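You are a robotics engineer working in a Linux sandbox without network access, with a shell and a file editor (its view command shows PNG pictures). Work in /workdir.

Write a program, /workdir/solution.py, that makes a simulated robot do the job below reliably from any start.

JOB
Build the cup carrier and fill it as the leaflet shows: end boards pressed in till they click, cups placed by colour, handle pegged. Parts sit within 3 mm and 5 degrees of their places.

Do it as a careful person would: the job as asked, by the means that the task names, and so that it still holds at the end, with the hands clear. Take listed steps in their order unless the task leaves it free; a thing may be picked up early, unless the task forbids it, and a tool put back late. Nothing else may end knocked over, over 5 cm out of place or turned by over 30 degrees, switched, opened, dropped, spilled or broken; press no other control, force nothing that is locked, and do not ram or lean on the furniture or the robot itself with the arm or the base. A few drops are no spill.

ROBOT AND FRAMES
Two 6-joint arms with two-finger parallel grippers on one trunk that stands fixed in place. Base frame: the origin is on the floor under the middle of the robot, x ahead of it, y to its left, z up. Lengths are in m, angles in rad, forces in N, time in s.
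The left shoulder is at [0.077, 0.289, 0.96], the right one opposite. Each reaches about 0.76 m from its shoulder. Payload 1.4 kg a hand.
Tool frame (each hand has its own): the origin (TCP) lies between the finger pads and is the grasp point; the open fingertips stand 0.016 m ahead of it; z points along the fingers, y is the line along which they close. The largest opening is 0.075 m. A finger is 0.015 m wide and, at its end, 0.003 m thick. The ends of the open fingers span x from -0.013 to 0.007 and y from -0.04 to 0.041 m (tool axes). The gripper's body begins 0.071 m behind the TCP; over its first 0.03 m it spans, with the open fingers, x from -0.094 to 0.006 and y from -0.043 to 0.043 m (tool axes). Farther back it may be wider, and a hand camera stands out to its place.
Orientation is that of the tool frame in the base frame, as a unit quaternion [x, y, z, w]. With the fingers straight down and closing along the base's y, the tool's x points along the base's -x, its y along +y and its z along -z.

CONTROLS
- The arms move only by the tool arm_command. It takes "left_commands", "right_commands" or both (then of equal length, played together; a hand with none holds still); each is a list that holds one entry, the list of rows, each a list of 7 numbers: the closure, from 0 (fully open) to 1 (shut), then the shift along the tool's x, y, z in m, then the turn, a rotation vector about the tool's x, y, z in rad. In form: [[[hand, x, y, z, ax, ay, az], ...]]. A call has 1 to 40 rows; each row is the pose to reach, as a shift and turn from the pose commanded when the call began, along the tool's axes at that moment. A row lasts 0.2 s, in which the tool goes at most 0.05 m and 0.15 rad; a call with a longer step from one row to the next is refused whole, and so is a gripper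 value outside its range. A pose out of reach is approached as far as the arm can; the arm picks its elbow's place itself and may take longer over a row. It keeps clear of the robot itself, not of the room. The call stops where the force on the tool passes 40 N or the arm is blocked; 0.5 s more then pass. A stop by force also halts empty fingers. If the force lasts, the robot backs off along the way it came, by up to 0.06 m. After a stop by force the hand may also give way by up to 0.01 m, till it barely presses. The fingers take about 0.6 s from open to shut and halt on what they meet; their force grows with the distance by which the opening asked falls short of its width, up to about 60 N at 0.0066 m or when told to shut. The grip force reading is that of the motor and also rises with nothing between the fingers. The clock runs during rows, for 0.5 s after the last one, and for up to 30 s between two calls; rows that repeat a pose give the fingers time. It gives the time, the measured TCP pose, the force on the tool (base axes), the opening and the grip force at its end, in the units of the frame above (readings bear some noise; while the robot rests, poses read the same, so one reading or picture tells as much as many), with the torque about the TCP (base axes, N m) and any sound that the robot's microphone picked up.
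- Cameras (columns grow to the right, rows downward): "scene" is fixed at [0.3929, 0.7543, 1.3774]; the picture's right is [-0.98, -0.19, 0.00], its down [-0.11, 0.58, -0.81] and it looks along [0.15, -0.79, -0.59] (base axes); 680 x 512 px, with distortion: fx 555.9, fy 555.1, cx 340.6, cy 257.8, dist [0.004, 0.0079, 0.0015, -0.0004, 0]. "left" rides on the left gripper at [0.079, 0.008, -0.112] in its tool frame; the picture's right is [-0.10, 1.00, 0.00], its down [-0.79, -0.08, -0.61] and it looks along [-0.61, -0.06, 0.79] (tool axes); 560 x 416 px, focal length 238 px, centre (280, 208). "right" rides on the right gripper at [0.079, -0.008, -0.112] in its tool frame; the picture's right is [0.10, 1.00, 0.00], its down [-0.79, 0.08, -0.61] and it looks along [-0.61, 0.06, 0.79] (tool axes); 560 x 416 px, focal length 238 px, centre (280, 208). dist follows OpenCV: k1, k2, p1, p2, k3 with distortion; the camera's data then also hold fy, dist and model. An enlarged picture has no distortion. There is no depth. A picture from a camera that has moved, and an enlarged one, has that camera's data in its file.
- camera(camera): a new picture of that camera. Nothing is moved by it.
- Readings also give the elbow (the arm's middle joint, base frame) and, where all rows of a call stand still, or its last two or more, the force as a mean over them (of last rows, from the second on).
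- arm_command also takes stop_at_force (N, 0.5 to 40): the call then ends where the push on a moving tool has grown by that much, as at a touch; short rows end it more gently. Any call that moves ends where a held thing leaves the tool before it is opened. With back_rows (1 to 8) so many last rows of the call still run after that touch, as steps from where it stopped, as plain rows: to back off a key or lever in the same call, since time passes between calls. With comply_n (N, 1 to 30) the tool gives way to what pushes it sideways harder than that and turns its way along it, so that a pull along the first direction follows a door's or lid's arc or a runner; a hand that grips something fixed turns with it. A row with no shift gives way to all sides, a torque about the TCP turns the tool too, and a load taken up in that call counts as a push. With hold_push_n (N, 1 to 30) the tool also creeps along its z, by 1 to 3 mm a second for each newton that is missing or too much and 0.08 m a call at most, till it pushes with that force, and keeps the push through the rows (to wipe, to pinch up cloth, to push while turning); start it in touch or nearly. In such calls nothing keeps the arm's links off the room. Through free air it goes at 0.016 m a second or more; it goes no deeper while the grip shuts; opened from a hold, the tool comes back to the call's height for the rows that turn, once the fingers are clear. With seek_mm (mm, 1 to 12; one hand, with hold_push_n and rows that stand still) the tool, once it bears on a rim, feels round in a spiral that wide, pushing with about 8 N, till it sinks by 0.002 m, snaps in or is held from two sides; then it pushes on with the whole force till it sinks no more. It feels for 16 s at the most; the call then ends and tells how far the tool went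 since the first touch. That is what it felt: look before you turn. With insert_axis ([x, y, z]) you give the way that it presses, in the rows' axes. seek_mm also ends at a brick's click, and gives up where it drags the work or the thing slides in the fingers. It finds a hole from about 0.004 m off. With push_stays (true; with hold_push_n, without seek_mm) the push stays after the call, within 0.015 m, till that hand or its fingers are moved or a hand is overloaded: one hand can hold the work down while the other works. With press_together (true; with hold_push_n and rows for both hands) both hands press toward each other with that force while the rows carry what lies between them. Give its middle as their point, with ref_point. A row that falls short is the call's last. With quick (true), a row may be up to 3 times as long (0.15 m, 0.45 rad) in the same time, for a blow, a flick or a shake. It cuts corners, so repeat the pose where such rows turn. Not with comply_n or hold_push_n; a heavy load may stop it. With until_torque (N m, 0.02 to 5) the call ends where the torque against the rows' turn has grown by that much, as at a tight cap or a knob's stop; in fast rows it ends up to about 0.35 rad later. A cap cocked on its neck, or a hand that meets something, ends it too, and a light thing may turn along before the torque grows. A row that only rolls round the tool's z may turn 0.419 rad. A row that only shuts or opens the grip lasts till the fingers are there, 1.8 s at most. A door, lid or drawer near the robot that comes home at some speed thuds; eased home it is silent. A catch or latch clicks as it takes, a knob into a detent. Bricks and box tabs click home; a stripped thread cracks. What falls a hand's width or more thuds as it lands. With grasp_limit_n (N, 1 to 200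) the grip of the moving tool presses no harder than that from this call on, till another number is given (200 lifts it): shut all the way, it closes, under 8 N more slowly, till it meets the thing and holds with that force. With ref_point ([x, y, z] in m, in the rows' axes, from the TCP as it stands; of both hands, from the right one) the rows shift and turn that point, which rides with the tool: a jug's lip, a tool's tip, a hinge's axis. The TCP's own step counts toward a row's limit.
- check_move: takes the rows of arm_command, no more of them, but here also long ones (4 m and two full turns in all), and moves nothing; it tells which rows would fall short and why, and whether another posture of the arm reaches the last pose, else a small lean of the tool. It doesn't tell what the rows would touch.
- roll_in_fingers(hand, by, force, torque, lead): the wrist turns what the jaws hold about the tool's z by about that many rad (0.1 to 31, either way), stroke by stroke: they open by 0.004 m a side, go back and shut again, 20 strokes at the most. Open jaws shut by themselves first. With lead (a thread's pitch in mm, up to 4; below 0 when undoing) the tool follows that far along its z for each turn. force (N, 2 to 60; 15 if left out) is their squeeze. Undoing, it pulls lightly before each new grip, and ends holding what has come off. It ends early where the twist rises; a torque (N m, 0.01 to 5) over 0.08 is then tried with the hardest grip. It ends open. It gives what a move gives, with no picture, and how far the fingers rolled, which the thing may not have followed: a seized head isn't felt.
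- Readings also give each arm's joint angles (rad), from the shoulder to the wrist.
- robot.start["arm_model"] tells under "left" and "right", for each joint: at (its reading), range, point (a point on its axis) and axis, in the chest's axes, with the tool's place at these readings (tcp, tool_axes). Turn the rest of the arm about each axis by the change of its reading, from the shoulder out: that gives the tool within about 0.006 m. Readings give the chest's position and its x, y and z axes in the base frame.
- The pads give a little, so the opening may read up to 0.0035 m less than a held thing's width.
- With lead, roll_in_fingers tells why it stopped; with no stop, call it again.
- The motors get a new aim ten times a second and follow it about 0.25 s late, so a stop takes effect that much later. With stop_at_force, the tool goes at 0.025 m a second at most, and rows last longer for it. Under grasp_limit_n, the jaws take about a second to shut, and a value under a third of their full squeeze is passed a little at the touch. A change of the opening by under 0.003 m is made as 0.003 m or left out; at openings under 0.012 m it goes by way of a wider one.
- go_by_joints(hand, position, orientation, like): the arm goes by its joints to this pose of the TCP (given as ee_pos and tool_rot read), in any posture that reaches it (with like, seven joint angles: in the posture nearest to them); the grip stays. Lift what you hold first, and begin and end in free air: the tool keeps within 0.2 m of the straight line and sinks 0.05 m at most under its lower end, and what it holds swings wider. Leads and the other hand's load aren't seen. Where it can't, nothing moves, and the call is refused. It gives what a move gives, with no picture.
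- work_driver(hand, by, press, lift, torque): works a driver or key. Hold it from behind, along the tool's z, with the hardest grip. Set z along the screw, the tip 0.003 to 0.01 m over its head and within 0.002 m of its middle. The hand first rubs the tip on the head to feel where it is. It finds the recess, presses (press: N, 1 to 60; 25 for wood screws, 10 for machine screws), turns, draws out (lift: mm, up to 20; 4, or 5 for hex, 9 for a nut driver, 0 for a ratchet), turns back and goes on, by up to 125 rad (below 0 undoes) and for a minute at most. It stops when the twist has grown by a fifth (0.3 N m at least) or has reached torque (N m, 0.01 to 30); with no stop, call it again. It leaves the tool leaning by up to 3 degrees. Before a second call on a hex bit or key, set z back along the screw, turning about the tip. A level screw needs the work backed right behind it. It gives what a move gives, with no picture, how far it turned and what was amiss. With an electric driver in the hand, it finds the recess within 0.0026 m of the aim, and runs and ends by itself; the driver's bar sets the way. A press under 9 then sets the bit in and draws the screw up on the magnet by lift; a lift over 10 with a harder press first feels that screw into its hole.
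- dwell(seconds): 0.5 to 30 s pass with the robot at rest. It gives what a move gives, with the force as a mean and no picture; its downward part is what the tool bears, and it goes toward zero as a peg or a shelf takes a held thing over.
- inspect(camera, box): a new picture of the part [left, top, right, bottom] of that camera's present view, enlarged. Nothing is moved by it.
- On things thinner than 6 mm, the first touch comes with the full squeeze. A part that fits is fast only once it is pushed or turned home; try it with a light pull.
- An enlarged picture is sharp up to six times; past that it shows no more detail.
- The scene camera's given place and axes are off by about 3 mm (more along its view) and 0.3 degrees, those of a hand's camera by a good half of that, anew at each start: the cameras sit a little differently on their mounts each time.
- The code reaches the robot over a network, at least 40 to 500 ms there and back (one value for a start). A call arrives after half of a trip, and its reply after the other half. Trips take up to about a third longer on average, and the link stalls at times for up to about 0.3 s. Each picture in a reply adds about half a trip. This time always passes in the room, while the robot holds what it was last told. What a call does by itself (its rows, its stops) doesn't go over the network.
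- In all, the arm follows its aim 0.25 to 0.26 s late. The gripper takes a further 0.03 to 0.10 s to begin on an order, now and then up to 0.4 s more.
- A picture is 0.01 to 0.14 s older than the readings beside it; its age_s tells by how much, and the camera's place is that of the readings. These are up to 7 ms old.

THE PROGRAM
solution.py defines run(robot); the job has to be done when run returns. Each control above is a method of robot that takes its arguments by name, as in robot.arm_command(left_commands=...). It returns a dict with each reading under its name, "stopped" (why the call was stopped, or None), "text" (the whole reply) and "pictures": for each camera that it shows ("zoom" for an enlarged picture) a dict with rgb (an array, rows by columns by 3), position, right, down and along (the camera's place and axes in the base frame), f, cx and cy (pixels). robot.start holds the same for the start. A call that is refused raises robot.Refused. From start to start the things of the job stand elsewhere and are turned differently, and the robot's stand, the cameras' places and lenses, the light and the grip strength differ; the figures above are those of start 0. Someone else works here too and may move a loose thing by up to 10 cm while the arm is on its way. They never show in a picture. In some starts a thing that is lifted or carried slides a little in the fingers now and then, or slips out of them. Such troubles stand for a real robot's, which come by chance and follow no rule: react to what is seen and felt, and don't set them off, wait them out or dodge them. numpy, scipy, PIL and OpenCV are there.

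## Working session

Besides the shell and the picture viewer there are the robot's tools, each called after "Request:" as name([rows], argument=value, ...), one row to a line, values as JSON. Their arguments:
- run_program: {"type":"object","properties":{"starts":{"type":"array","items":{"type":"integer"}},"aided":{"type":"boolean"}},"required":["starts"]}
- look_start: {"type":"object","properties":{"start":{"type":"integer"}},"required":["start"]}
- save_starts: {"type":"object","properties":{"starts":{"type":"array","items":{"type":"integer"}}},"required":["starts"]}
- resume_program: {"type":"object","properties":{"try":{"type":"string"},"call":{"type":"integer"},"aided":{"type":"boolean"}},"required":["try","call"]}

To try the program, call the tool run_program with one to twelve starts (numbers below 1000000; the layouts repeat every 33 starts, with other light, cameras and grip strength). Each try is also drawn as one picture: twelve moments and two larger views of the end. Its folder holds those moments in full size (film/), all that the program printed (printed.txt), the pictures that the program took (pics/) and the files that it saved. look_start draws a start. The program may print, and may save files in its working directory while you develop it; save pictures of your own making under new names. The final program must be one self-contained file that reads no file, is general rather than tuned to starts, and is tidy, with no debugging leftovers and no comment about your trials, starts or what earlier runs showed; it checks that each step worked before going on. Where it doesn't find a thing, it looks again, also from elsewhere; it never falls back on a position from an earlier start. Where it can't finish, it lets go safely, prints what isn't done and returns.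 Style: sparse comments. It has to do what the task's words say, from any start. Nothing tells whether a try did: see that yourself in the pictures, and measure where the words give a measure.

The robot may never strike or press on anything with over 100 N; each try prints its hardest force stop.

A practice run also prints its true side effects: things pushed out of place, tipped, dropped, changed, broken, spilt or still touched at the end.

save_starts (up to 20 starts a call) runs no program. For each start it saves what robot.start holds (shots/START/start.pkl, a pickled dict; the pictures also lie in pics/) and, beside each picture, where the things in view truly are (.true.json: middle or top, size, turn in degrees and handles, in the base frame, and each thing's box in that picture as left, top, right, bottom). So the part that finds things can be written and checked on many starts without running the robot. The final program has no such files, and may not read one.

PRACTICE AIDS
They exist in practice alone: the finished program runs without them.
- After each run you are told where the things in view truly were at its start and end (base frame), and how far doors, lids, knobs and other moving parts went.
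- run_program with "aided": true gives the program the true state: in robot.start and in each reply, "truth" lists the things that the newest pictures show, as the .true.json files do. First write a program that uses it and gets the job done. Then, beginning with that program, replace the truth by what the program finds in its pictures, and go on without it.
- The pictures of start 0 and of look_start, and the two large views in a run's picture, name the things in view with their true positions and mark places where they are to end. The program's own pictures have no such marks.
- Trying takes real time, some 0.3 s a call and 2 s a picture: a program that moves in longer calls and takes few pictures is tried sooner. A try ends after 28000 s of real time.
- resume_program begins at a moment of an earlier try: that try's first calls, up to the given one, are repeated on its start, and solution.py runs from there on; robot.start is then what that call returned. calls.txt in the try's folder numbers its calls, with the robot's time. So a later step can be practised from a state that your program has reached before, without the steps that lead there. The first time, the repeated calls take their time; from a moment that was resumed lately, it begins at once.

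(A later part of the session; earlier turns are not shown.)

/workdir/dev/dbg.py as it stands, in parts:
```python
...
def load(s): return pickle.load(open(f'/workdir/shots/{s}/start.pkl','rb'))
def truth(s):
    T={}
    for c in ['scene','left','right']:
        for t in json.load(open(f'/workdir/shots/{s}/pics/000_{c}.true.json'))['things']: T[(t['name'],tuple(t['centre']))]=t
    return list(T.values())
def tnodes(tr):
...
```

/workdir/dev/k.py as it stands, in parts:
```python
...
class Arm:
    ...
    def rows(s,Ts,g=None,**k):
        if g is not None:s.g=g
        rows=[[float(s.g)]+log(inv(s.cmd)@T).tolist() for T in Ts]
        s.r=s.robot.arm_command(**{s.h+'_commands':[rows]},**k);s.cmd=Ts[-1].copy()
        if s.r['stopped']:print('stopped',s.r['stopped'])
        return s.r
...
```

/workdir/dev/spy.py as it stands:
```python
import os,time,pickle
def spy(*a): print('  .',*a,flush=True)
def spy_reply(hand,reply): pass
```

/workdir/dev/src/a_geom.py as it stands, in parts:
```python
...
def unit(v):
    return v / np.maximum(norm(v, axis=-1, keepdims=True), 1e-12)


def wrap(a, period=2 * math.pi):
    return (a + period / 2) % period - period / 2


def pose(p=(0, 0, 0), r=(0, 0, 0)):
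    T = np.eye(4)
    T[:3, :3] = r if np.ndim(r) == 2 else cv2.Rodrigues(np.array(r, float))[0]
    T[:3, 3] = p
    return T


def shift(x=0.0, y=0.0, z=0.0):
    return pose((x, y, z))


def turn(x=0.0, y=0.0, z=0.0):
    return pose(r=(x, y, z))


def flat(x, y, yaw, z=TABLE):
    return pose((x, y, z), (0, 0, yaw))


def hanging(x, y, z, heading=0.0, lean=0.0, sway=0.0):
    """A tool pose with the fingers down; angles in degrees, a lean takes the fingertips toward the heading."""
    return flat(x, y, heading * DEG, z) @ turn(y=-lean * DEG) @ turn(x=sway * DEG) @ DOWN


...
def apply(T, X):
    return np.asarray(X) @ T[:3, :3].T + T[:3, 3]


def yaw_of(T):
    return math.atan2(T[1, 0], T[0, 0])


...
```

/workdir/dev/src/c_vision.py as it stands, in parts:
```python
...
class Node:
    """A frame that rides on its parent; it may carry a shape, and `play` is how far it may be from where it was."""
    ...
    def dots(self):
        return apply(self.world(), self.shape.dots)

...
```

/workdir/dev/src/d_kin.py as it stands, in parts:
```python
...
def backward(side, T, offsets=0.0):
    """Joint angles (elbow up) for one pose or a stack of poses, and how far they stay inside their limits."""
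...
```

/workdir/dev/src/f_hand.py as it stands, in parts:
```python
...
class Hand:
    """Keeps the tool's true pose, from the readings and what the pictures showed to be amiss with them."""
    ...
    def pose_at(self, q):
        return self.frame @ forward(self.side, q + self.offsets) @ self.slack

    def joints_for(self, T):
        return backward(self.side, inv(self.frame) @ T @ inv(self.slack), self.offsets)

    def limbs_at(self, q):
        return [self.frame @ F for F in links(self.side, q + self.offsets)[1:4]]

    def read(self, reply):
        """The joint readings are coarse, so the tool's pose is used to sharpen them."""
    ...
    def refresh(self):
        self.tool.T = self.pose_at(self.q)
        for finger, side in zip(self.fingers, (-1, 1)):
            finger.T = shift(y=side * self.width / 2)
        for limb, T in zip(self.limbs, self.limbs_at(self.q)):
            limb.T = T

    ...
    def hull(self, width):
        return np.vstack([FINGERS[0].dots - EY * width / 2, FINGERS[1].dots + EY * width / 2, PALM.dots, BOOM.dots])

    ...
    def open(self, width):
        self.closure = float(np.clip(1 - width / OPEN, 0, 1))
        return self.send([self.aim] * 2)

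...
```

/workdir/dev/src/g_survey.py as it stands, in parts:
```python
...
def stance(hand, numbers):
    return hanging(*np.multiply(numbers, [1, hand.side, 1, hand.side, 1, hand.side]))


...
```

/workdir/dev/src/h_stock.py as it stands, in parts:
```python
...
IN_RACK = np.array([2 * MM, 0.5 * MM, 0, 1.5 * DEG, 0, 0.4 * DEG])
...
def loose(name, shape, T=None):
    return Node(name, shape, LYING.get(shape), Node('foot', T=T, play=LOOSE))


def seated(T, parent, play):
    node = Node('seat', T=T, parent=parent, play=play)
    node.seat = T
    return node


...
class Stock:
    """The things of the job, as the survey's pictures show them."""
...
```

```bash
cd /workdir/dev
cat > src/i_plan.py <<'E'
# ---------------------------------------------------------------- where a hand can go

FAR_OFF = 0.03
TIGHT = 3.5 * MM


class Space:
    """How far a hand, with what it carries, stays from the things, the table and the rest of the robot."""

    def __init__(self, hand, things, other=None):
        self.hand = hand
        self.things = cKDTree(np.vstack([n.dots() for n in things]))
        self.other = other and cKDTree(np.vstack([n.dots() for n in other.body]))
        self.trunk = cKDTree(TRUNK.dots)

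    def gap(self, q, hull, floor=TABLE):
        X = apply(self.hand.pose_at(q), hull)
        arm = np.vstack([X[::3]] + [apply(T, s.dots) for s, T in zip(LIMBS, self.hand.limbs_at(q))])
        gaps = [FAR_OFF, X[:, 2].min() - floor, nearest(self.things, X), nearest(self.things, arm[len(X) // 3:]),
                nearest(self.trunk, X[::3], 0.015)]
        return min(gaps + [nearest(self.other, arm, 0.025)] if self.other else gaps)

    def passes(self, path, hull, least):
        legs = [np.linspace(a, b, int(abs(b - a) @ [30, 30, 25, 18, 15, 8]) + 2) for a, b in zip(path, path[1:])]
        return all(self.gap(q, hull) >= least for q in sorted(np.vstack(legs), key=lambda q: q[1] * 977 % 1))


def nearest(tree, X, margin=0.0):
    return tree.query(X, distance_upper_bound=FAR_OFF + margin)[0].min() - margin


def raised(hand, q, height):
    """Joint angles that take the tool straight up, or as nearly so as the wrist allows."""
    T = shift(z=height) @ hand.pose_at(q)
    outward = np.cross(unit((T[:3, 3] - hand.limbs_at(q)[0][:3, 3]) * [1, 1, 0]), EZ)
    tilts = [pose(T[:3, 3], pose(r=outward * a)[:3, :3] @ T[:3, :3]) for a in np.arange(0, 0.9, 0.03)]
    joints, margin = hand.joints_for(np.array(tilts))
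    return joints[np.argmax(margin > 0.03)] if margin.max() > 0.03 else q


def route(space, start, goal, hull):
    """Joint-space stations of a clear way, or None."""
    hand, random = space.hand, np.random.default_rng(0)
    ends = min(space.gap(start, hull), space.gap(goal, hull))
    for least in (0.025, 0.015, 0.008):
        if space.passes([start, goal], hull, max(least, min(0.01, ends)) if ends > least else 0.012):
            return [goal]
        ups, downs = ([raised(hand, q, h) for h in (0, 0.04, 0.08, 0.13, 0.19)] for q in (start, goal))
        ups, downs = ([(k, q) for k, q in enumerate(column) if space.gap(q, hull) >= least
                       and space.passes(column[:k + 1], hull, min(0.6 * ends, least))] for column in (ups, downs))
        pairs = sorted(itertools.product(ups, downs), key=lambda p: p[0][0] + p[1][0])
        for (i, up), (k, down) in pairs:
            if space.passes([up, down], hull, least):
                return [up][:i] + [down][:k] + [goal]
        for (i, up), (k, down) in pairs[::-1][:3] * 12:
            via = np.clip((up + down) / 2 + random.normal([0, -0.3, 0, 0.1, 0, 0], 0.25), Q_LOW + 0.1, Q_HIGH - 0.1)
            if space.passes([up, via, down], hull, least):
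                return [up][:i] + [via] + [down][:k] + [goal]
    return None


# ---------------------------------------------------------------- how each part is taken and put in

class Kind:
    """Grasps (tool pose on the part, cost), the openings, the turns that leave it as it is, the way it goes in."""

    def __init__(self, grasps, thick, spare, squeeze, turns, hover, mouths, push, way=-EZ):
        self.grasps, self.costs = np.array([G for G, _ in grasps]), np.array([c for _, c in grasps])
        self.thick, self.spare, self.squeeze = thick * MM, np.array(spare) * MM, squeeze
        self.turns = np.array([turn(z=2 * math.pi * k / turns) for k in range(turns)])
        self.hover, self.mouths, self.push, self.way = hover * MM, np.array(mouths) * MM, push, way


def by_the_tips(x, low, lean):
    """A grasp along x whose lower fingertip corner is at the height `low`, the tips' middle over x."""
    T = hanging(0, 0, 0, 0, lean)
    tips = apply(T, [[6.5 * MM, 0, 16 * MM], [-5 * MM, 0, 16 * MM]])
    return shift(x * MM - tips[:, 0].mean(), 0, low * MM - tips[:, 2].min()) @ T


def leaning(places, z, leans):
    return [(hanging(x * MM, 0, z * MM, 0, lean), abs(x) / 40 + abs(lean) / 20) for x in places for lean in leans]


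KINDS = {
    LONG: Kind(leaning((0, -55, 62), 44, (-15, 0, 10, 20, 30)), 6, (18, 14), 60, 2, 45, [8], 6),
    CROSS: Kind(leaning((-20, 0, 20, 28, 40), 38, (-20, -10, 0, 10, 20, 30)), 8, (16, 12), 60, 2, 45, [42, 21], 8),
    END: Kind(leaning((0,), 114, (-15, -8, 0, 8, 15, 25)), 8, (14, 14), 200, 2, 65, [42, 21], 35),
    BAR: Kind([(by_the_tips(-109 + lean / 30, -5.5, lean), abs(lean - 35) / 15) for lean in (35, 42)]
              + [(turn(z=math.pi) @ by_the_tips(108, -5.5, lean), abs(lean) / 15) for lean in (-20, -10, 0)],
              14, (22, 12), 200, 2, 45, [219, 33], 6, EX),
    PEG: Kind([(hanging(0, 0, 16 * MM, 0, lean) @ shift(z=-10 * MM), abs(lean) / 60)
               for lean in (-55, -48, -20, 0, 20, 40, 68, 78, 90)], 13.6, (18, 8), 40, 24, 45, [24], 6),
    **{shape: Kind(leaning((0,), 68, (-12, 0, 12, 24, 34, 43)), 48.6, (18, 6), 25, 24, 45, [42], 2)
       for shape in CUPS.values()}}

PLACES = {
    LONG: [shift(0, y * MM, 6 * MM) for y in (-PITCH, 0, PITCH)],
    CROSS: [flat(x * MM, 0, math.pi / 2, 14 * MM) for x in (-31, 31)],
    END: [flat(x * MM, 0, math.pi / 2, 6 * MM) for x in (-93, 93)],
    **{CUPS[hue]: [shift(x * MM, 31 * MM, 14 * MM), shift(-x * MM, -31 * MM, 14 * MM)]
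       for hue, x in (('blue', -PITCH), ('white', 0), ('green', PITCH))},
    BAR: [shift(z=(6 + HOLE_Z) * MM)],
    PEG: [shift(x * MM, 0, (14 + HOLE_Z) * MM) for x in (-PEG_X, PEG_X)]}


class Option:
    """One way to be at a part with a grasp: the part's pose as the grasp takes it, and the stroke that leads there."""

    def __init__(self, part, tool, back, joints, cost):
        self.part, self.tool, self.back, self.joints, self.cost = part, tool, back, joints, cost
        self.checked = False


def options(hand, poses, grasp, way, stroke):
    """What the arm can reach of the part's poses, coming along `way` (in the part's axes; None for from above)."""
    backs = -stroke * (np.tile(-EZ, (len(poses), 1)) if way is None else poses[:, :3, :3] @ way)
    tools = np.repeat((poses @ grasp)[:, None], int(stroke / 0.02) + 2, 1)
    tools[..., :3, 3] += np.linspace(0, 1, tools.shape[1])[:, None] * backs[:, None]
    joints, margin = hand.joints_for(tools)
    margin = margin.min(1)
    cost = 10 * np.maximum(0.3 - margin, 0) + 0.3 * abs(joints[:, 0, 5]) + 0.8 * abs(joints[:, 0, 4] - math.pi / 2)
    return [Option(poses[k], tools[k, 0], backs[k], joints[k], cost[k]) for k in np.flatnonzero(margin > 0.035)]


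def cheapest(choices, space, hull, limit=np.inf):
    """The option of least cost, with nearness to other things counted in."""
    while choices:
        best = min(choices, key=lambda o: o.cost)
        if best.cost >= limit:
            break
        if best.checked:
            return best
        best.checked, gap = True, FAR_OFF
        for q in best.joints:
            gap = min(gap, space.gap(q, hull, TABLE - 0.01))
            if gap < TIGHT:
                break
        best.gap, best.cost = gap, best.cost + (np.inf if gap < TIGHT else 0.05 / gap - 0.05 / FAR_OFF) * 0.5
    return None


def alike(node, T):
    """The poses of a part at T that can't be told apart."""
    turns = KINDS[node.shape].turns
    return T @ (turns if T[2, 2] > 0.7 else turns[::12])


def plan(spaces, node, goals, put_spaces=None, start=None, loose_goal=False):
    """The best (cost, hand, grasp, pick, put) to bring a part to one of the goals, or None."""
    kind, best = KINDS[node.shape], None
    starts = alike(node, node.world() if start is None else start)
    ends = np.vstack([alike(node, T) for T in goals])
    way, stroke = (None, kind.hover) if loose_goal else (kind.way, kind.mouths[0] + 0.02)
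    for space, put_space in zip(spaces, put_spaces or spaces):
        hand = space.hand
        hulls = [hand.hull(kind.thick + spare) for spare in kind.spare]
        for k in np.argsort(kind.costs):
            grasp, limit = kind.grasps[k], (best[0] if best else np.inf) - kind.costs[k]
            picks, puts = options(hand, starts, grasp, None, kind.hover), options(hand, ends, grasp, way, stroke)
            put = picks and cheapest(puts, put_space, hulls[1], limit)
            pick = put and cheapest(picks, space, hulls[0], limit - put.cost)
            if pick:
                best = kind.costs[k] + pick.cost + put.cost, hand, grasp, pick, put
    return best
E
cat > off.py <<'E'
from dbg import *
class R0:
    def __init__(s,n): s.start=load(n)
def world(n):
    r=R0(n);H=[Hand(r,'left',1),Hand(r,'right',-1)]
    for h in H: h.q=h.goal=backward(h.side,stance(h,PARKED))[0];h.refresh()
    S=Stock.__new__(Stock);tr=truth(n);N=tnodes(tr)
    S.base=loose('base',BASE,N['base'].T);S.rack=loose('rack',RACK,N['rack'].T)
    S.plates=[Node(nm,s,parent=seated(shift(0,(k-3)*.036,.006),S.rack.parent,IN_RACK)) for k,(nm,s) in enumerate(zip('LLLXXEE',[LONG]*3+[CROSS]*2+[END]*2))]
    C=[N[k].T for k in N if k[0]=='c'];rng=np.random.default_rng(n);rng.shuffle(C)
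    S.cups=[loose('c',CUPS[h],T) for T,h in zip(C,['blue','green','white']*2)]
    S.bar=loose('B',BAR,shift(z=-.008)@N['bar'].T);S.pegs=[]
    for t in tr:
        if t['name']=='handle peg':
            p=loose('p',PEG,flat(*t['centre'][:2],rng.uniform(0,7)));S.pegs.append(p)
            if not t['tilt']: p.T=shift(z=.03)
    S.things=[S.base,S.rack,*S.plates,*S.cups,S.bar,*S.pegs]
    return H,S
if __name__=='__main__':
  for n in range(int(sys.argv[1]),33,2):
    H,S=world(n);t=time.time();out=''
    if len(sys.argv)>2: S.base.parent.T=flat(*eval(sys.argv[2]),yaw_of(S.base.parent.T))
    free={k:list(v) for k,v in PLACES.items()}
    for p in [*S.plates,*S.cups,S.bar,*S.pegs]:
        if not free[p.shape]: continue
        sp=[Space(h,[x for x in S.things if x is not p]) for h in H];B=S.base.world()
        b=plan(sp,p,[B@T for T in free[p.shape]])
        k=0
        if b: k=int(np.argmin([norm((B@T)[:3,3]-b[4].part[:3,3]) for T in free[p.shape]]));out+=f' {p.name}{b[1].name[0]}{b[0]:<4.1f}'
        else:
            K=KINDS[p.shape]
            pk=any(cheapest(options(s.hand,alike(p,p.world()),G,None,K.hover),s,s.hand.hull(K.thick+K.spare[0])) for s in sp for G in K.grasps)
            pt=any(cheapest(options(s.hand,np.vstack([alike(p,B@T) for T in free[p.shape]]),G,K.way,K.mouths[0]+.02),s,s.hand.hull(K.thick+K.spare[1])) for s in sp for G in K.grasps)
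            out+=f' {p.name}'+('-' if pk else 'P')+('-' if pt else 'Q')+'***'
        p.T=np.eye(4);p.parent=Node('s',T=free[p.shape].pop(k),parent=S.base.parent)
    print(f'{n:2d} {B[0,3]:.2f} {B[1,3]:5.2f} {wrap(yaw_of(B)/DEG,180):4.0f}',out,round(time.time()-t),flush=True)
E
(OMP_NUM_THREADS=1 python off.py 0 > o0 & OMP_NUM_THREADS=1 python off.py 1 >o1; wait); sort -k2 o0 o1 | sed 's/  */ /g'
```

```text
14 0.36 0.03 -45 Ll1.5 Ll1.5 Ll1.4 Xl4.7 X--*** El3.3 E--*** cr2.6 cr2.4 cr2.7 cr4.9 cr4.7 cr5.2 B-Q*** p--*** p--*** 14
20 0.39 0.02 -40 Ll2.1 Ll2.1 Ll2.1 Xl6.2 XP-*** El5.5 E--*** cr2.2 cr2.4 cr2.6 c--*** cr10.3 cr5.2 B-Q*** p--*** p--*** 10
28 0.40 0.05 9 Ll1.6 Ll1.6 Ll1.7 Xl4.6 X--*** El3.1 El2.1 cr3.0 cr3.5 cr2.6 cr8.1 cr9.0 cl4.6 B-Q*** p--*** p--*** 10
32 0.41 -0.03 -74 Ll2.5 Ll2.5 Ll3.1 Xl5.0 XP-*** El3.8 E--*** cr2.4 cr3.1 cr2.7 cr6.4 cr4.5 cr4.9 BP-*** pr8.3 p--*** 11
 9 0.42 0.02 -11 Ll1.7 Ll1.7 Ll2.5 Xl4.7 X--*** El3.2 E-Q*** cr2.8 cr3.8 cr2.1 cr5.7 cl8.4 cr4.8 B-Q*** p--*** p--*** 10
18 0.42 0.07 -71 Ll1.6 Ll1.7 Ll1.6 Xl4.6 X--*** El3.0 El2.1 cr2.4 cr4.5 cr2.9 c--*** c--*** cr4.8 B--*** pr9.1 pP-*** 8
12 0.42 -0.00 -83 Ll1.7 Ll1.7 Ll3.0 Xl4.9 X--*** El3.6 E--*** cr2.3 cr4.3 cr2.4 cr4.7 cr8.9 cr4.4 Bl9.9 pr8.1 p--*** 11
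22 0.44 0.03 -74 Ll1.7 Ll1.7 Ll2.4 Xl4.6 X--*** El3.4 E--*** cr2.1 cr3.3 cr4.1 c--*** cr7.0 cr4.9 BP-*** pr10.3 p--*** 6
 1 0.45 -0.01 9 Ll2.4 Ll2.4 Ll3.8 Xl6.0 XP-*** El5.2 E-Q*** cr4.3 cr1.8 cr2.7 cr4.1 cr8.9 cr4.8 BPQ*** pr11.8 p--*** 9
13 0.46 0.05 -35 Ll2.1 Ll2.1 Ll2.1 Xl4.8 XP-*** El3.9 E-Q*** cr4.3 cr3.1 cr3.7 c--*** c--*** cr5.0 BPQ*** pr10.3 9
17 0.46 -0.01 -18 Ll2.2 Ll2.2 Ll3.0 Xl5.4 X--*** El3.9 E-Q*** cr2.8 cr3.6 cr2.3 cr5.5 c--*** cr4.7 BPQ*** pr7.1 p--*** 7
 2 0.47 0.02 -1 Ll1.6 Ll2.4 Ll3.3 Xl5.9 XP-*** El4.3 E-Q*** cr5.4 cr2.5 cr2.7 cr4.2 cl8.3 cr4.6 B-Q*** pr7.6 p--*** 8
 8 0.47 0.02 17 Ll1.6 Ll2.4 Ll3.8 Xl5.7 XP-*** El3.6 E-Q*** cr2.6 cr4.4 cr3.1 cr6.2 cl8.5 cr4.9 BPQ*** p--*** pr4.1 7
31 0.47 0.04 13 Ll2.2 Ll2.3 Ll3.1 Xl5.7 XP-*** El4.3 E-Q*** cr2.6 cr4.5 cr3.0 cr6.2 cr9.9 cl4.6 BPQ*** pr7.3 p--*** 7
 6 0.47 0.05 -32 Ll2.2 Ll2.2 Ll2.2 Xl4.8 X--*** El3.3 E-Q*** cl4.5 cr3.6 cl2.7 c--*** cl8.6 cr4.9 BPQ*** pr10.9 p--*** 10
16 0.47 -0.02 38 Ll2.3 Ll3.7 L--*** Xl5.8 XP-*** El4.9 EP-*** cr2.1 cP-*** cr2.7 cr8.7 c--*** cr4.3 BPQ*** pr3.7 p--*** 7
10 0.47 -0.02 -79 Ll2.2 Ll3.0 Ll3.8 Xl6.1 XP-*** El4.5 E--*** cr3.2 cr4.2 cr2.9 c--*** c--*** cl4.6 BP-*** pr11.6 p--*** 8
 7 0.47 -0.02 -83 Ll2.4 Ll3.3 Ll4.7 Xl6.0 X--*** El4.2 E--*** cr2.2 cr3.7 cl2.8 c--*** cr5.4 cr4.8 B--*** pr8.1 pr5.7 8
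26 0.47 -0.04 -28 Ll3.0 Ll3.0 Ll3.0 Xl6.3 XP-*** El4.6 E--*** cr3.0 cr6.0 cr3.0 cr4.4 cr12.5 cr4.8 BPQ*** pr10.2 pP-*** 8
25 0.48 0.01 3 Ll2.3 Ll3.0 Ll3.9 Xl5.8 XP-*** El3.9 E-Q*** cr2.7 cr3.8 cr3.2 cr6.3 cl8.2 cl4.7 BPQ*** pr10.5 pP-*** 8
23 0.48 0.04 -2 Ll1.6 Ll2.3 Ll3.0 Xl5.3 XP-*** El3.7 E-Q*** cr4.5 cr3.4 cr3.2 cl6.3 c--*** cr4.6 BPQ*** pr7.6 pP-*** 8
19 0.49 0.01 5 Ll2.5 Ll3.2 Ll3.9 Xl6.0 XP-*** El4.1 E-Q*** cr2.6 cr4.6 cr3.0 cr6.2 cr10.1 cr4.8 BPQ*** pr12.2 p--*** 5
30 0.49 0.01 -13 Ll2.3 Ll3.0 Ll3.1 Xl5.9 XP-*** El4.9 E-Q*** cl4.6 cr2.8 cr2.9 c--*** c--*** cr4.6 BPQ*** pr8.1 pP-*** 7
 4 0.52 -0.02 80 Ll3.3 Ll6.3 L--*** Xl6.2 XP-*** El4.8 E--*** cr3.0 cr6.6 cr3.3 c-Q*** c-Q*** cr4.7 BP-*** pr7.9 p--*** 5
 3 0.52 -0.05 10 Ll3.8 Ll5.6 L--*** Xl8.2 XPQ*** El5.0 E-Q*** cr3.1 cr6.9 cr3.5 cr8.2 c--*** cr4.9 BPQ*** pr7.3 p--*** 6
11 0.52 -0.06 0 Ll3.0 Ll4.6 L--*** Xl11.0 XP-*** El5.3 E-Q*** cr2.6 cr3.8 cr3.2 cr6.2 cr9.5 cr5.4 BPQ*** pr7.4 pP-*** 6
27 0.54 0.00 13 Ll3.4 Ll4.2 L--*** Xl6.7 XPQ*** El5.2 E-Q*** cr4.2 cr3.2 cr3.6 c--*** cl8.3 cr4.9 B-Q*** pr4.0 pPQ*** 4
29 0.54 0.05 -30 Ll2.8 Ll2.8 Ll2.8 Xl7.2 XPQ*** El6.3 E-Q*** cl4.3 c--*** cr4.1 c--*** c--*** cr6.2 BP-*** pr9.6 p-Q*** 4
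 5 0.54 0.09 87 Ll1.8 Ll2.8 L-Q*** Xl5.6 XP-*** El4.4 E-Q*** cl6.4 cl8.4 cr4.2 c-Q*** c-Q*** cl4.9 Br6.0 pr6.2 p--*** 4
 0 0.55 0.00 2 Ll3.8 Ll4.1 Ll5.5 Xl8.5 XPQ*** El5.3 E-Q*** cr4.6 cr3.8 cr3.7 c--*** cl8.2 cr4.8 BPQ*** pr7.5 pPQ*** 4
21 0.55 0.01 -15 Ll3.8 Ll3.9 Ll3.9 X--*** XPQ*** El5.7 E-Q*** cr4.4 c--*** cr3.8 c--*** cPQ*** cr5.7 BPQ*** pr8.2 pPQ*** 5
24 0.55 0.04 -75 Ll2.5 Ll4.1 Ll7.2 Xl6.5 X-Q*** El4.2 E-Q*** c--*** cr7.6 cr4.0 c-Q*** c-Q*** cl4.6 BP-*** pr11.0 p--*** 4
15 0.60 -0.06 -6 Ll5.1 L--*** L--*** X--*** X-Q*** E--*** E-Q*** cr5.5 c-Q*** cr4.2 c-Q*** c-Q*** cr6.0 B-Q*** pr7.6 p-Q*** 4
```

```bash
cd /workdir/dev; python - <<'E'
s=open('src/i_plan.py').read()
a=s.index("class Kind:");b=s.index("PLACES = {")
s=s[:a]+'''class Grasp:
    def __init__(self, T, width, cost):
        self.T, self.width, self.cost = T, width * MM, cost


class Kind:
    """A part's grasps, the spare opening at either end, its symmetry, and the stroke that puts it in."""

    def __init__(self, grasps, spare, squeeze, turns, hover, mouths, push, way=-EZ):
        self.grasps = sorted(grasps, key=lambda g: g.cost)
        self.spare, self.squeeze, self.push, self.way = np.array(spare) * MM, squeeze, push, way
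        self.turns = np.array([turn(z=2 * math.pi * k / turns) for k in range(turns)])
        self.hover, self.mouths = hover * MM, np.array(mouths) * MM


def by_the_tips(x, low, lean, heading=0):
    """A grasp whose lower fingertip corner is at the height `low`, with the tips' middle at x along its heading."""
    T = hanging(0, 0, 0, 0, lean)
    tips = apply(T, [[6.5 * MM, 0, 16 * MM], [-5 * MM, 0, 16 * MM]])
    return turn(z=heading * DEG) @ shift(x * MM - tips[:, 0].mean(), 0, low * MM - tips[:, 2].min()) @ T


KINDS = {
    LONG: Kind([Grasp(by_the_tips(x, 28, lean), 6, abs(x) / 30 + abs(lean - 5) / 25)
                for x in (-62, 0, 58) for lean in (-15, 0, 10, 20, 32)], (18, 14), 60, 2, 45, [8], 6),
    CROSS: Kind([Grasp(by_the_tips(x, low, lean), 8, abs(x) / 40 + abs(lean - 5) / 25 + low / 10 - 2.2)
                 for x, low in ((-31, 22), (26, 22), (36, 27), (42, 29)) for lean in (-15, -7, 0, 8, 18, 30)],
                (11, 11), 200, 2, 45, [42, 21], 8),
    END: Kind([Grasp(by_the_tips(-4 + lean / 3, low, lean), 8, abs(lean - 5) / 20 + 0.3 * (low < 90))
               for low in (72, 96) for lean in (-15, -7, 0, 8, 16, 26)]
              + [Grasp(by_the_tips(-3 + lean / 4, 103, lean, 90), 37, 1.5 + abs(lean - 15) / 20)
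                 for lean in (-10, 0, 10, 20, 30, 40)], (13, 13), 200, 2, 65, [42, 21], 35),
    BAR: Kind([Grasp(by_the_tips(-109 + lean / 30, -5.5, lean), 14, abs(lean - 35) / 15) for lean in (35, 42)]
              + [Grasp(by_the_tips(108, -5.5, lean, 180), 14, abs(lean) / 15) for lean in (-20, -10, 0, 10)]
              + [Grasp(by_the_tips(x, -5.5, lean), 14, 5) for x in (-50, 0) for lean in (0, 15, 30)],
              (22, 12), 200, 2, 45, [219, 33], 6, EX),
    PEG: Kind([Grasp(hanging(0, 0, 17 * MM, 0, lean) @ shift(x=2 * MM, z=-11 * MM), 13.6, abs(lean) / 60)
               for lean in (-105, -90, -72, -58, -48, -20, 0, 20, 40, 68, 78, 90, 105, 120)],
              (18, 8), 40, 24, 45, [24], 6),
    **{shape: Kind([Grasp(by_the_tips(-3 + lean / 5, 56, lean), 48.6, abs(lean - 12) / 20)
                    for lean in (-12, 0, 12, 23, 34, 44)], (18, 6), 25, 24, 45, [42], 2) for shape in CUPS.values()}}

'''+s[b:]
a=s.index("        hulls = [hand.hull");
s=s[:a]+'''        for grasp in kind.grasps:
            limit = (best[0] if best else np.inf) - grasp.cost
            picks, puts = options(hand, starts, grasp.T, None, kind.hover), options(hand, ends, grasp.T, way, stroke)
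            put = picks and cheapest(puts, put_space, hand.hull(grasp.width + kind.spare[1]), limit)
            pick = put and cheapest(picks, space, hand.hull(grasp.width + kind.spare[0]), limit - put.cost)
            if pick:
                best = grasp.cost + pick.cost + put.cost, hand, grasp, pick, put
    return best
'''
open('src/i_plan.py','w').write(s)
s=open('off.py').read()
s=s.replace("G,None,K.hover),s,s.hand.hull(K.thick+","G.T,None,K.hover),s,s.hand.hull(G.width+").replace("G,K.way,K.mouths[0]+.02),s,s.hand.hull(K.thick+","G.T,K.way,K.mouths[0]+.02),s,s.hand.hull(G.width+")
open('off.py','w').write(s)
E
cat > t26.py <<'E'
from off import *
H,S=world(14)
ORD=[(s,T) for s in (LONG,CROSS,END,CUPS['white'],CUPS['blue'],CUPS['green'],BAR,PEG) for T in PLACES[s]]
np.set_printoptions(precision=1)
# clearance of every grasp/turn in the base frame, all earlier parts (and all other cups) present
placed=[Node('b',BASE,flat(0,0,0))];TAB=[]
for i,(s,T) in enumerate(ORD):
    K=KINDS[s];others=placed[:1]+[Node('x',s2,flat(0,0,0)@T2) for j,(s2,T2) in enumerate(ORD) if j!=i and (j<i or (s in CUPS.values() and s2 in CUPS.values()))]
    tree=cKDTree(np.vstack([n.dots() for n in others]));rows=[]
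    for g in K.grasps:
        hull=H[0].hull(g.width+K.spare[1]);gs=[]
        for R in K.turns:
            P=flat(0,0,0)@T@R;back=-(P[:3,:3]@K.way)*(K.mouths[0]+.02)
            gap=min(min(nearest(tree,X),X[:,2].min()-TABLE,.03) for f in(0,.3) for X in [apply(pose(back*f)@P@g.T,hull)]);gs.append(gap)
            if gap>TIGHT: rows.append((g,T@R@g.T,back,gap))
        if i in(4,6,10,13,14): print(i,tw(g.T)[[0,2]],round(math.degrees(math.acos(-g.T[2,2]))),' '.join('%2d'%(x*1e3) for x in gs))
    TAB.append(rows)
pickle.dump([[(KINDS[ORD[i][0]].grasps.index(g),T,b,gap) for g,T,b,gap in r] for i,r in enumerate(TAB)],open('tab.pkl','wb'))
print(ORD[10][1][:3,3],ORD[14][1][:3,3])
E
python t26.py | awk '$1!=4 && $1!=6 || 1' | cut -c1-110 | paste -sd'|' | fold -w 4000
```

```text
4 [24.5 38.8] 8 12 12|4 [26.8 38. ] 0  7  7|4 [-32.5  38.8] 8  8  8|4 [-30.2  38. ] 0  3  3|4 [28.7 38.5] 7  3  3|4 [21.8 39.2] 18 10 10|4 [-28.3  38.5] 7  1  1|4 [-35.2  39.2] 18 14 14|4 [30.9 38.8] 15  0  0|4 [34.5 43.8] 8  7  7|4 [-26.1  38.8] 15  0  0|4 [36.8 43. ] 0  3  3|4 [18.6 39.1] 30  6  6|4 [-38.4  39.1] 30 10 10|4 [40.5 45.8] 8  3  3|4 [38.7 43.5] 7  1  1|4 [31.8 44.2] 18 12 12|4 [42.8 45. ] 0  1  1|4 [40.9 43.8] 15  0  0|4 [44.7 45.5] 7  1  1|4 [37.8 46.2] 18  7  7|4 [28.6 44.1] 30 16 16|4 [46.9 45.8] 15  0  0|4 [34.6 46.1] 30 10 10|6 [ -2.8 112.8] 8 30 30|6 [ -3.2 112. ] 0 30 30|6 [-2.8 88.8] 8 22 22|6 [-3.2 88. ] 0 22 22|6 [ -2.4 113.2] 16 30 30|6 [ -3.6 112.5] 7 30 30|6 [-2.4 89.2] 16 22 22|6 [-3.6 88.5] 7 22 22|6 [ -4.1 112.8] 15 30 30|6 [ -1.7 113.2] 26 30 30|6 [-4.1 88.8] 15 22 22|6 [-1.7 89.2] 26 22 22|6 [ -0.  119.9] 10 30 30|6 [ -0.  120.3] 20 30 30|6 [ -0. 119.] 0 30 30|6 [ -0.  120.1] 30 30 30|6 [ -0.  119.6] 10 30 30|6 [ -0.  119.4] 40 30 23|10 [-3.2 73. ] 12  0  0  0  4  0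  0  0  0  0  0  0  0  4  3  5  2  0  0  0  0  0  0  0  0|10 [-4.  73.3] 23  0  0  3  5  0  0  0  0  0  0  0  0  0  1  0  1  0  0  0  0  0  0  0  0|10 [-2.2 72. ] 0  0  0  0  3  0  0  0  0  0  0  0  2  4  3  5  1  0  0  0  0  0  0  0  0|10 [-4.5 72.9] 34  0  4  6  5  1  0  0  0  0  0  0  0  0  0  1  1  1  0  0  0  0  0  0  0|10 [-1.3 72.7] 12  0  0  0  0  0  0  0  0  0  0  0  1  4  3  4  0  0  0  0  0  0  0  0  0|10 [-4.8 72. ] 44  0  5  6  5  0  0  0  0  0  0  0  0  0  0  0  0  0  0  0  0  0  0  0  0|13 [-116.4   11.3] 35  4  4|13 [-108.8   10.5] 0  5  5|13 [-117.8   10.7] 42  6  6|13 [-111.5   11.1] 10  5  5|13 [-106.    11.4] 10  2  2|13 [-114.2   11.2] 20  5  5|13 [-49.2  10.5] 0  1  1|13 [-53.4  11.6] 15  8  8|13 [-57.4  11.6] 30 16 16|13 [ 0.8 10.5] 0 11 11|13 [-3.4 11.6] 15  5  5|13 [-7.3 11.6] 30  1  1|14 [-2. 28.] 0  8  5  4  4  4  4  4  4  4  4  4  4  4  4  4  4  4  4  4  4  4  4  4  5|14 [ 1.9 28. ] 20  7  5  4  3  3  3  3  3  3  3  4  5  6  5  4  3  3  3  3  3  3  3  3  5|14 [-5.6 26.6] 20  7  5  4  3  2  1  2  1  1  1  1  1  4  1  1  1  1  1  2  1  2  3  4  5|14 [-8.6 24.1] 40  8  6  3  1  0  0  1  1  0  0  1  2  5  2  1  0  0  1  1  0  0  1  4  6|14 [ 6.8 25.9] 48  0  0  3  3  3  3  3  3  3  3  4  6  8  6  3  3  3  3  3  3  3  3  3  0|14 [ 8.3 24.5] 58  0  0  0  1  1  1  1  2  2  3  4  5  8  5  3  3  2  2  1  1  1  1  0  0|14 [-10.9  19.3] 68  7  4  1  0  0  0  0  0  0  0  1  2  0  2  1  0  0  0  0  0  0  0  1  4|14 [ 9.8 22.3] 72  0  0  0  0  0  0  1  1  1  2  4  5  6  5  4  2  1  1  1  0  0  0  0  0|14 [-11.2  17.3] 78  6  3  1  0  0  0  0  0  0  1  1  0  0  0  1  1  0  0  0  0  0  0  1  3|14 [11. 19.] 90  0  0  0  0  0  0  0  0  0  0  0  1  3  1  0  0  0  0  0  0  0  0  0  0|14 [-11.  15.] 90  5  1  0  0  0  0  0  0  0  0  0  0  0  0  0  0  0  0  0  0  0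  0  0  1|14 [11.1 16.1] 105  0  0  0  0  0  0  0  0  0  0  0  1  3  1  0  0  0  0  0  0  0  0  0  0|14 [-10.1  12.2] 105  3  2  1  0  0  0  0  0  0  0  0  0  0  0  0  0  0  0  0  0  0  0  1  2|14 [-8.5  9.8] 120 -12 -12 -12 -12 -12 -12 -12 -12 -12 -12 -12 -12 -12 -12 -12 -12 -12 -12 -12 -12 -12 -12 -12|[ 0.1 -0.   0. ] [-0.1  0.   0.1]
```

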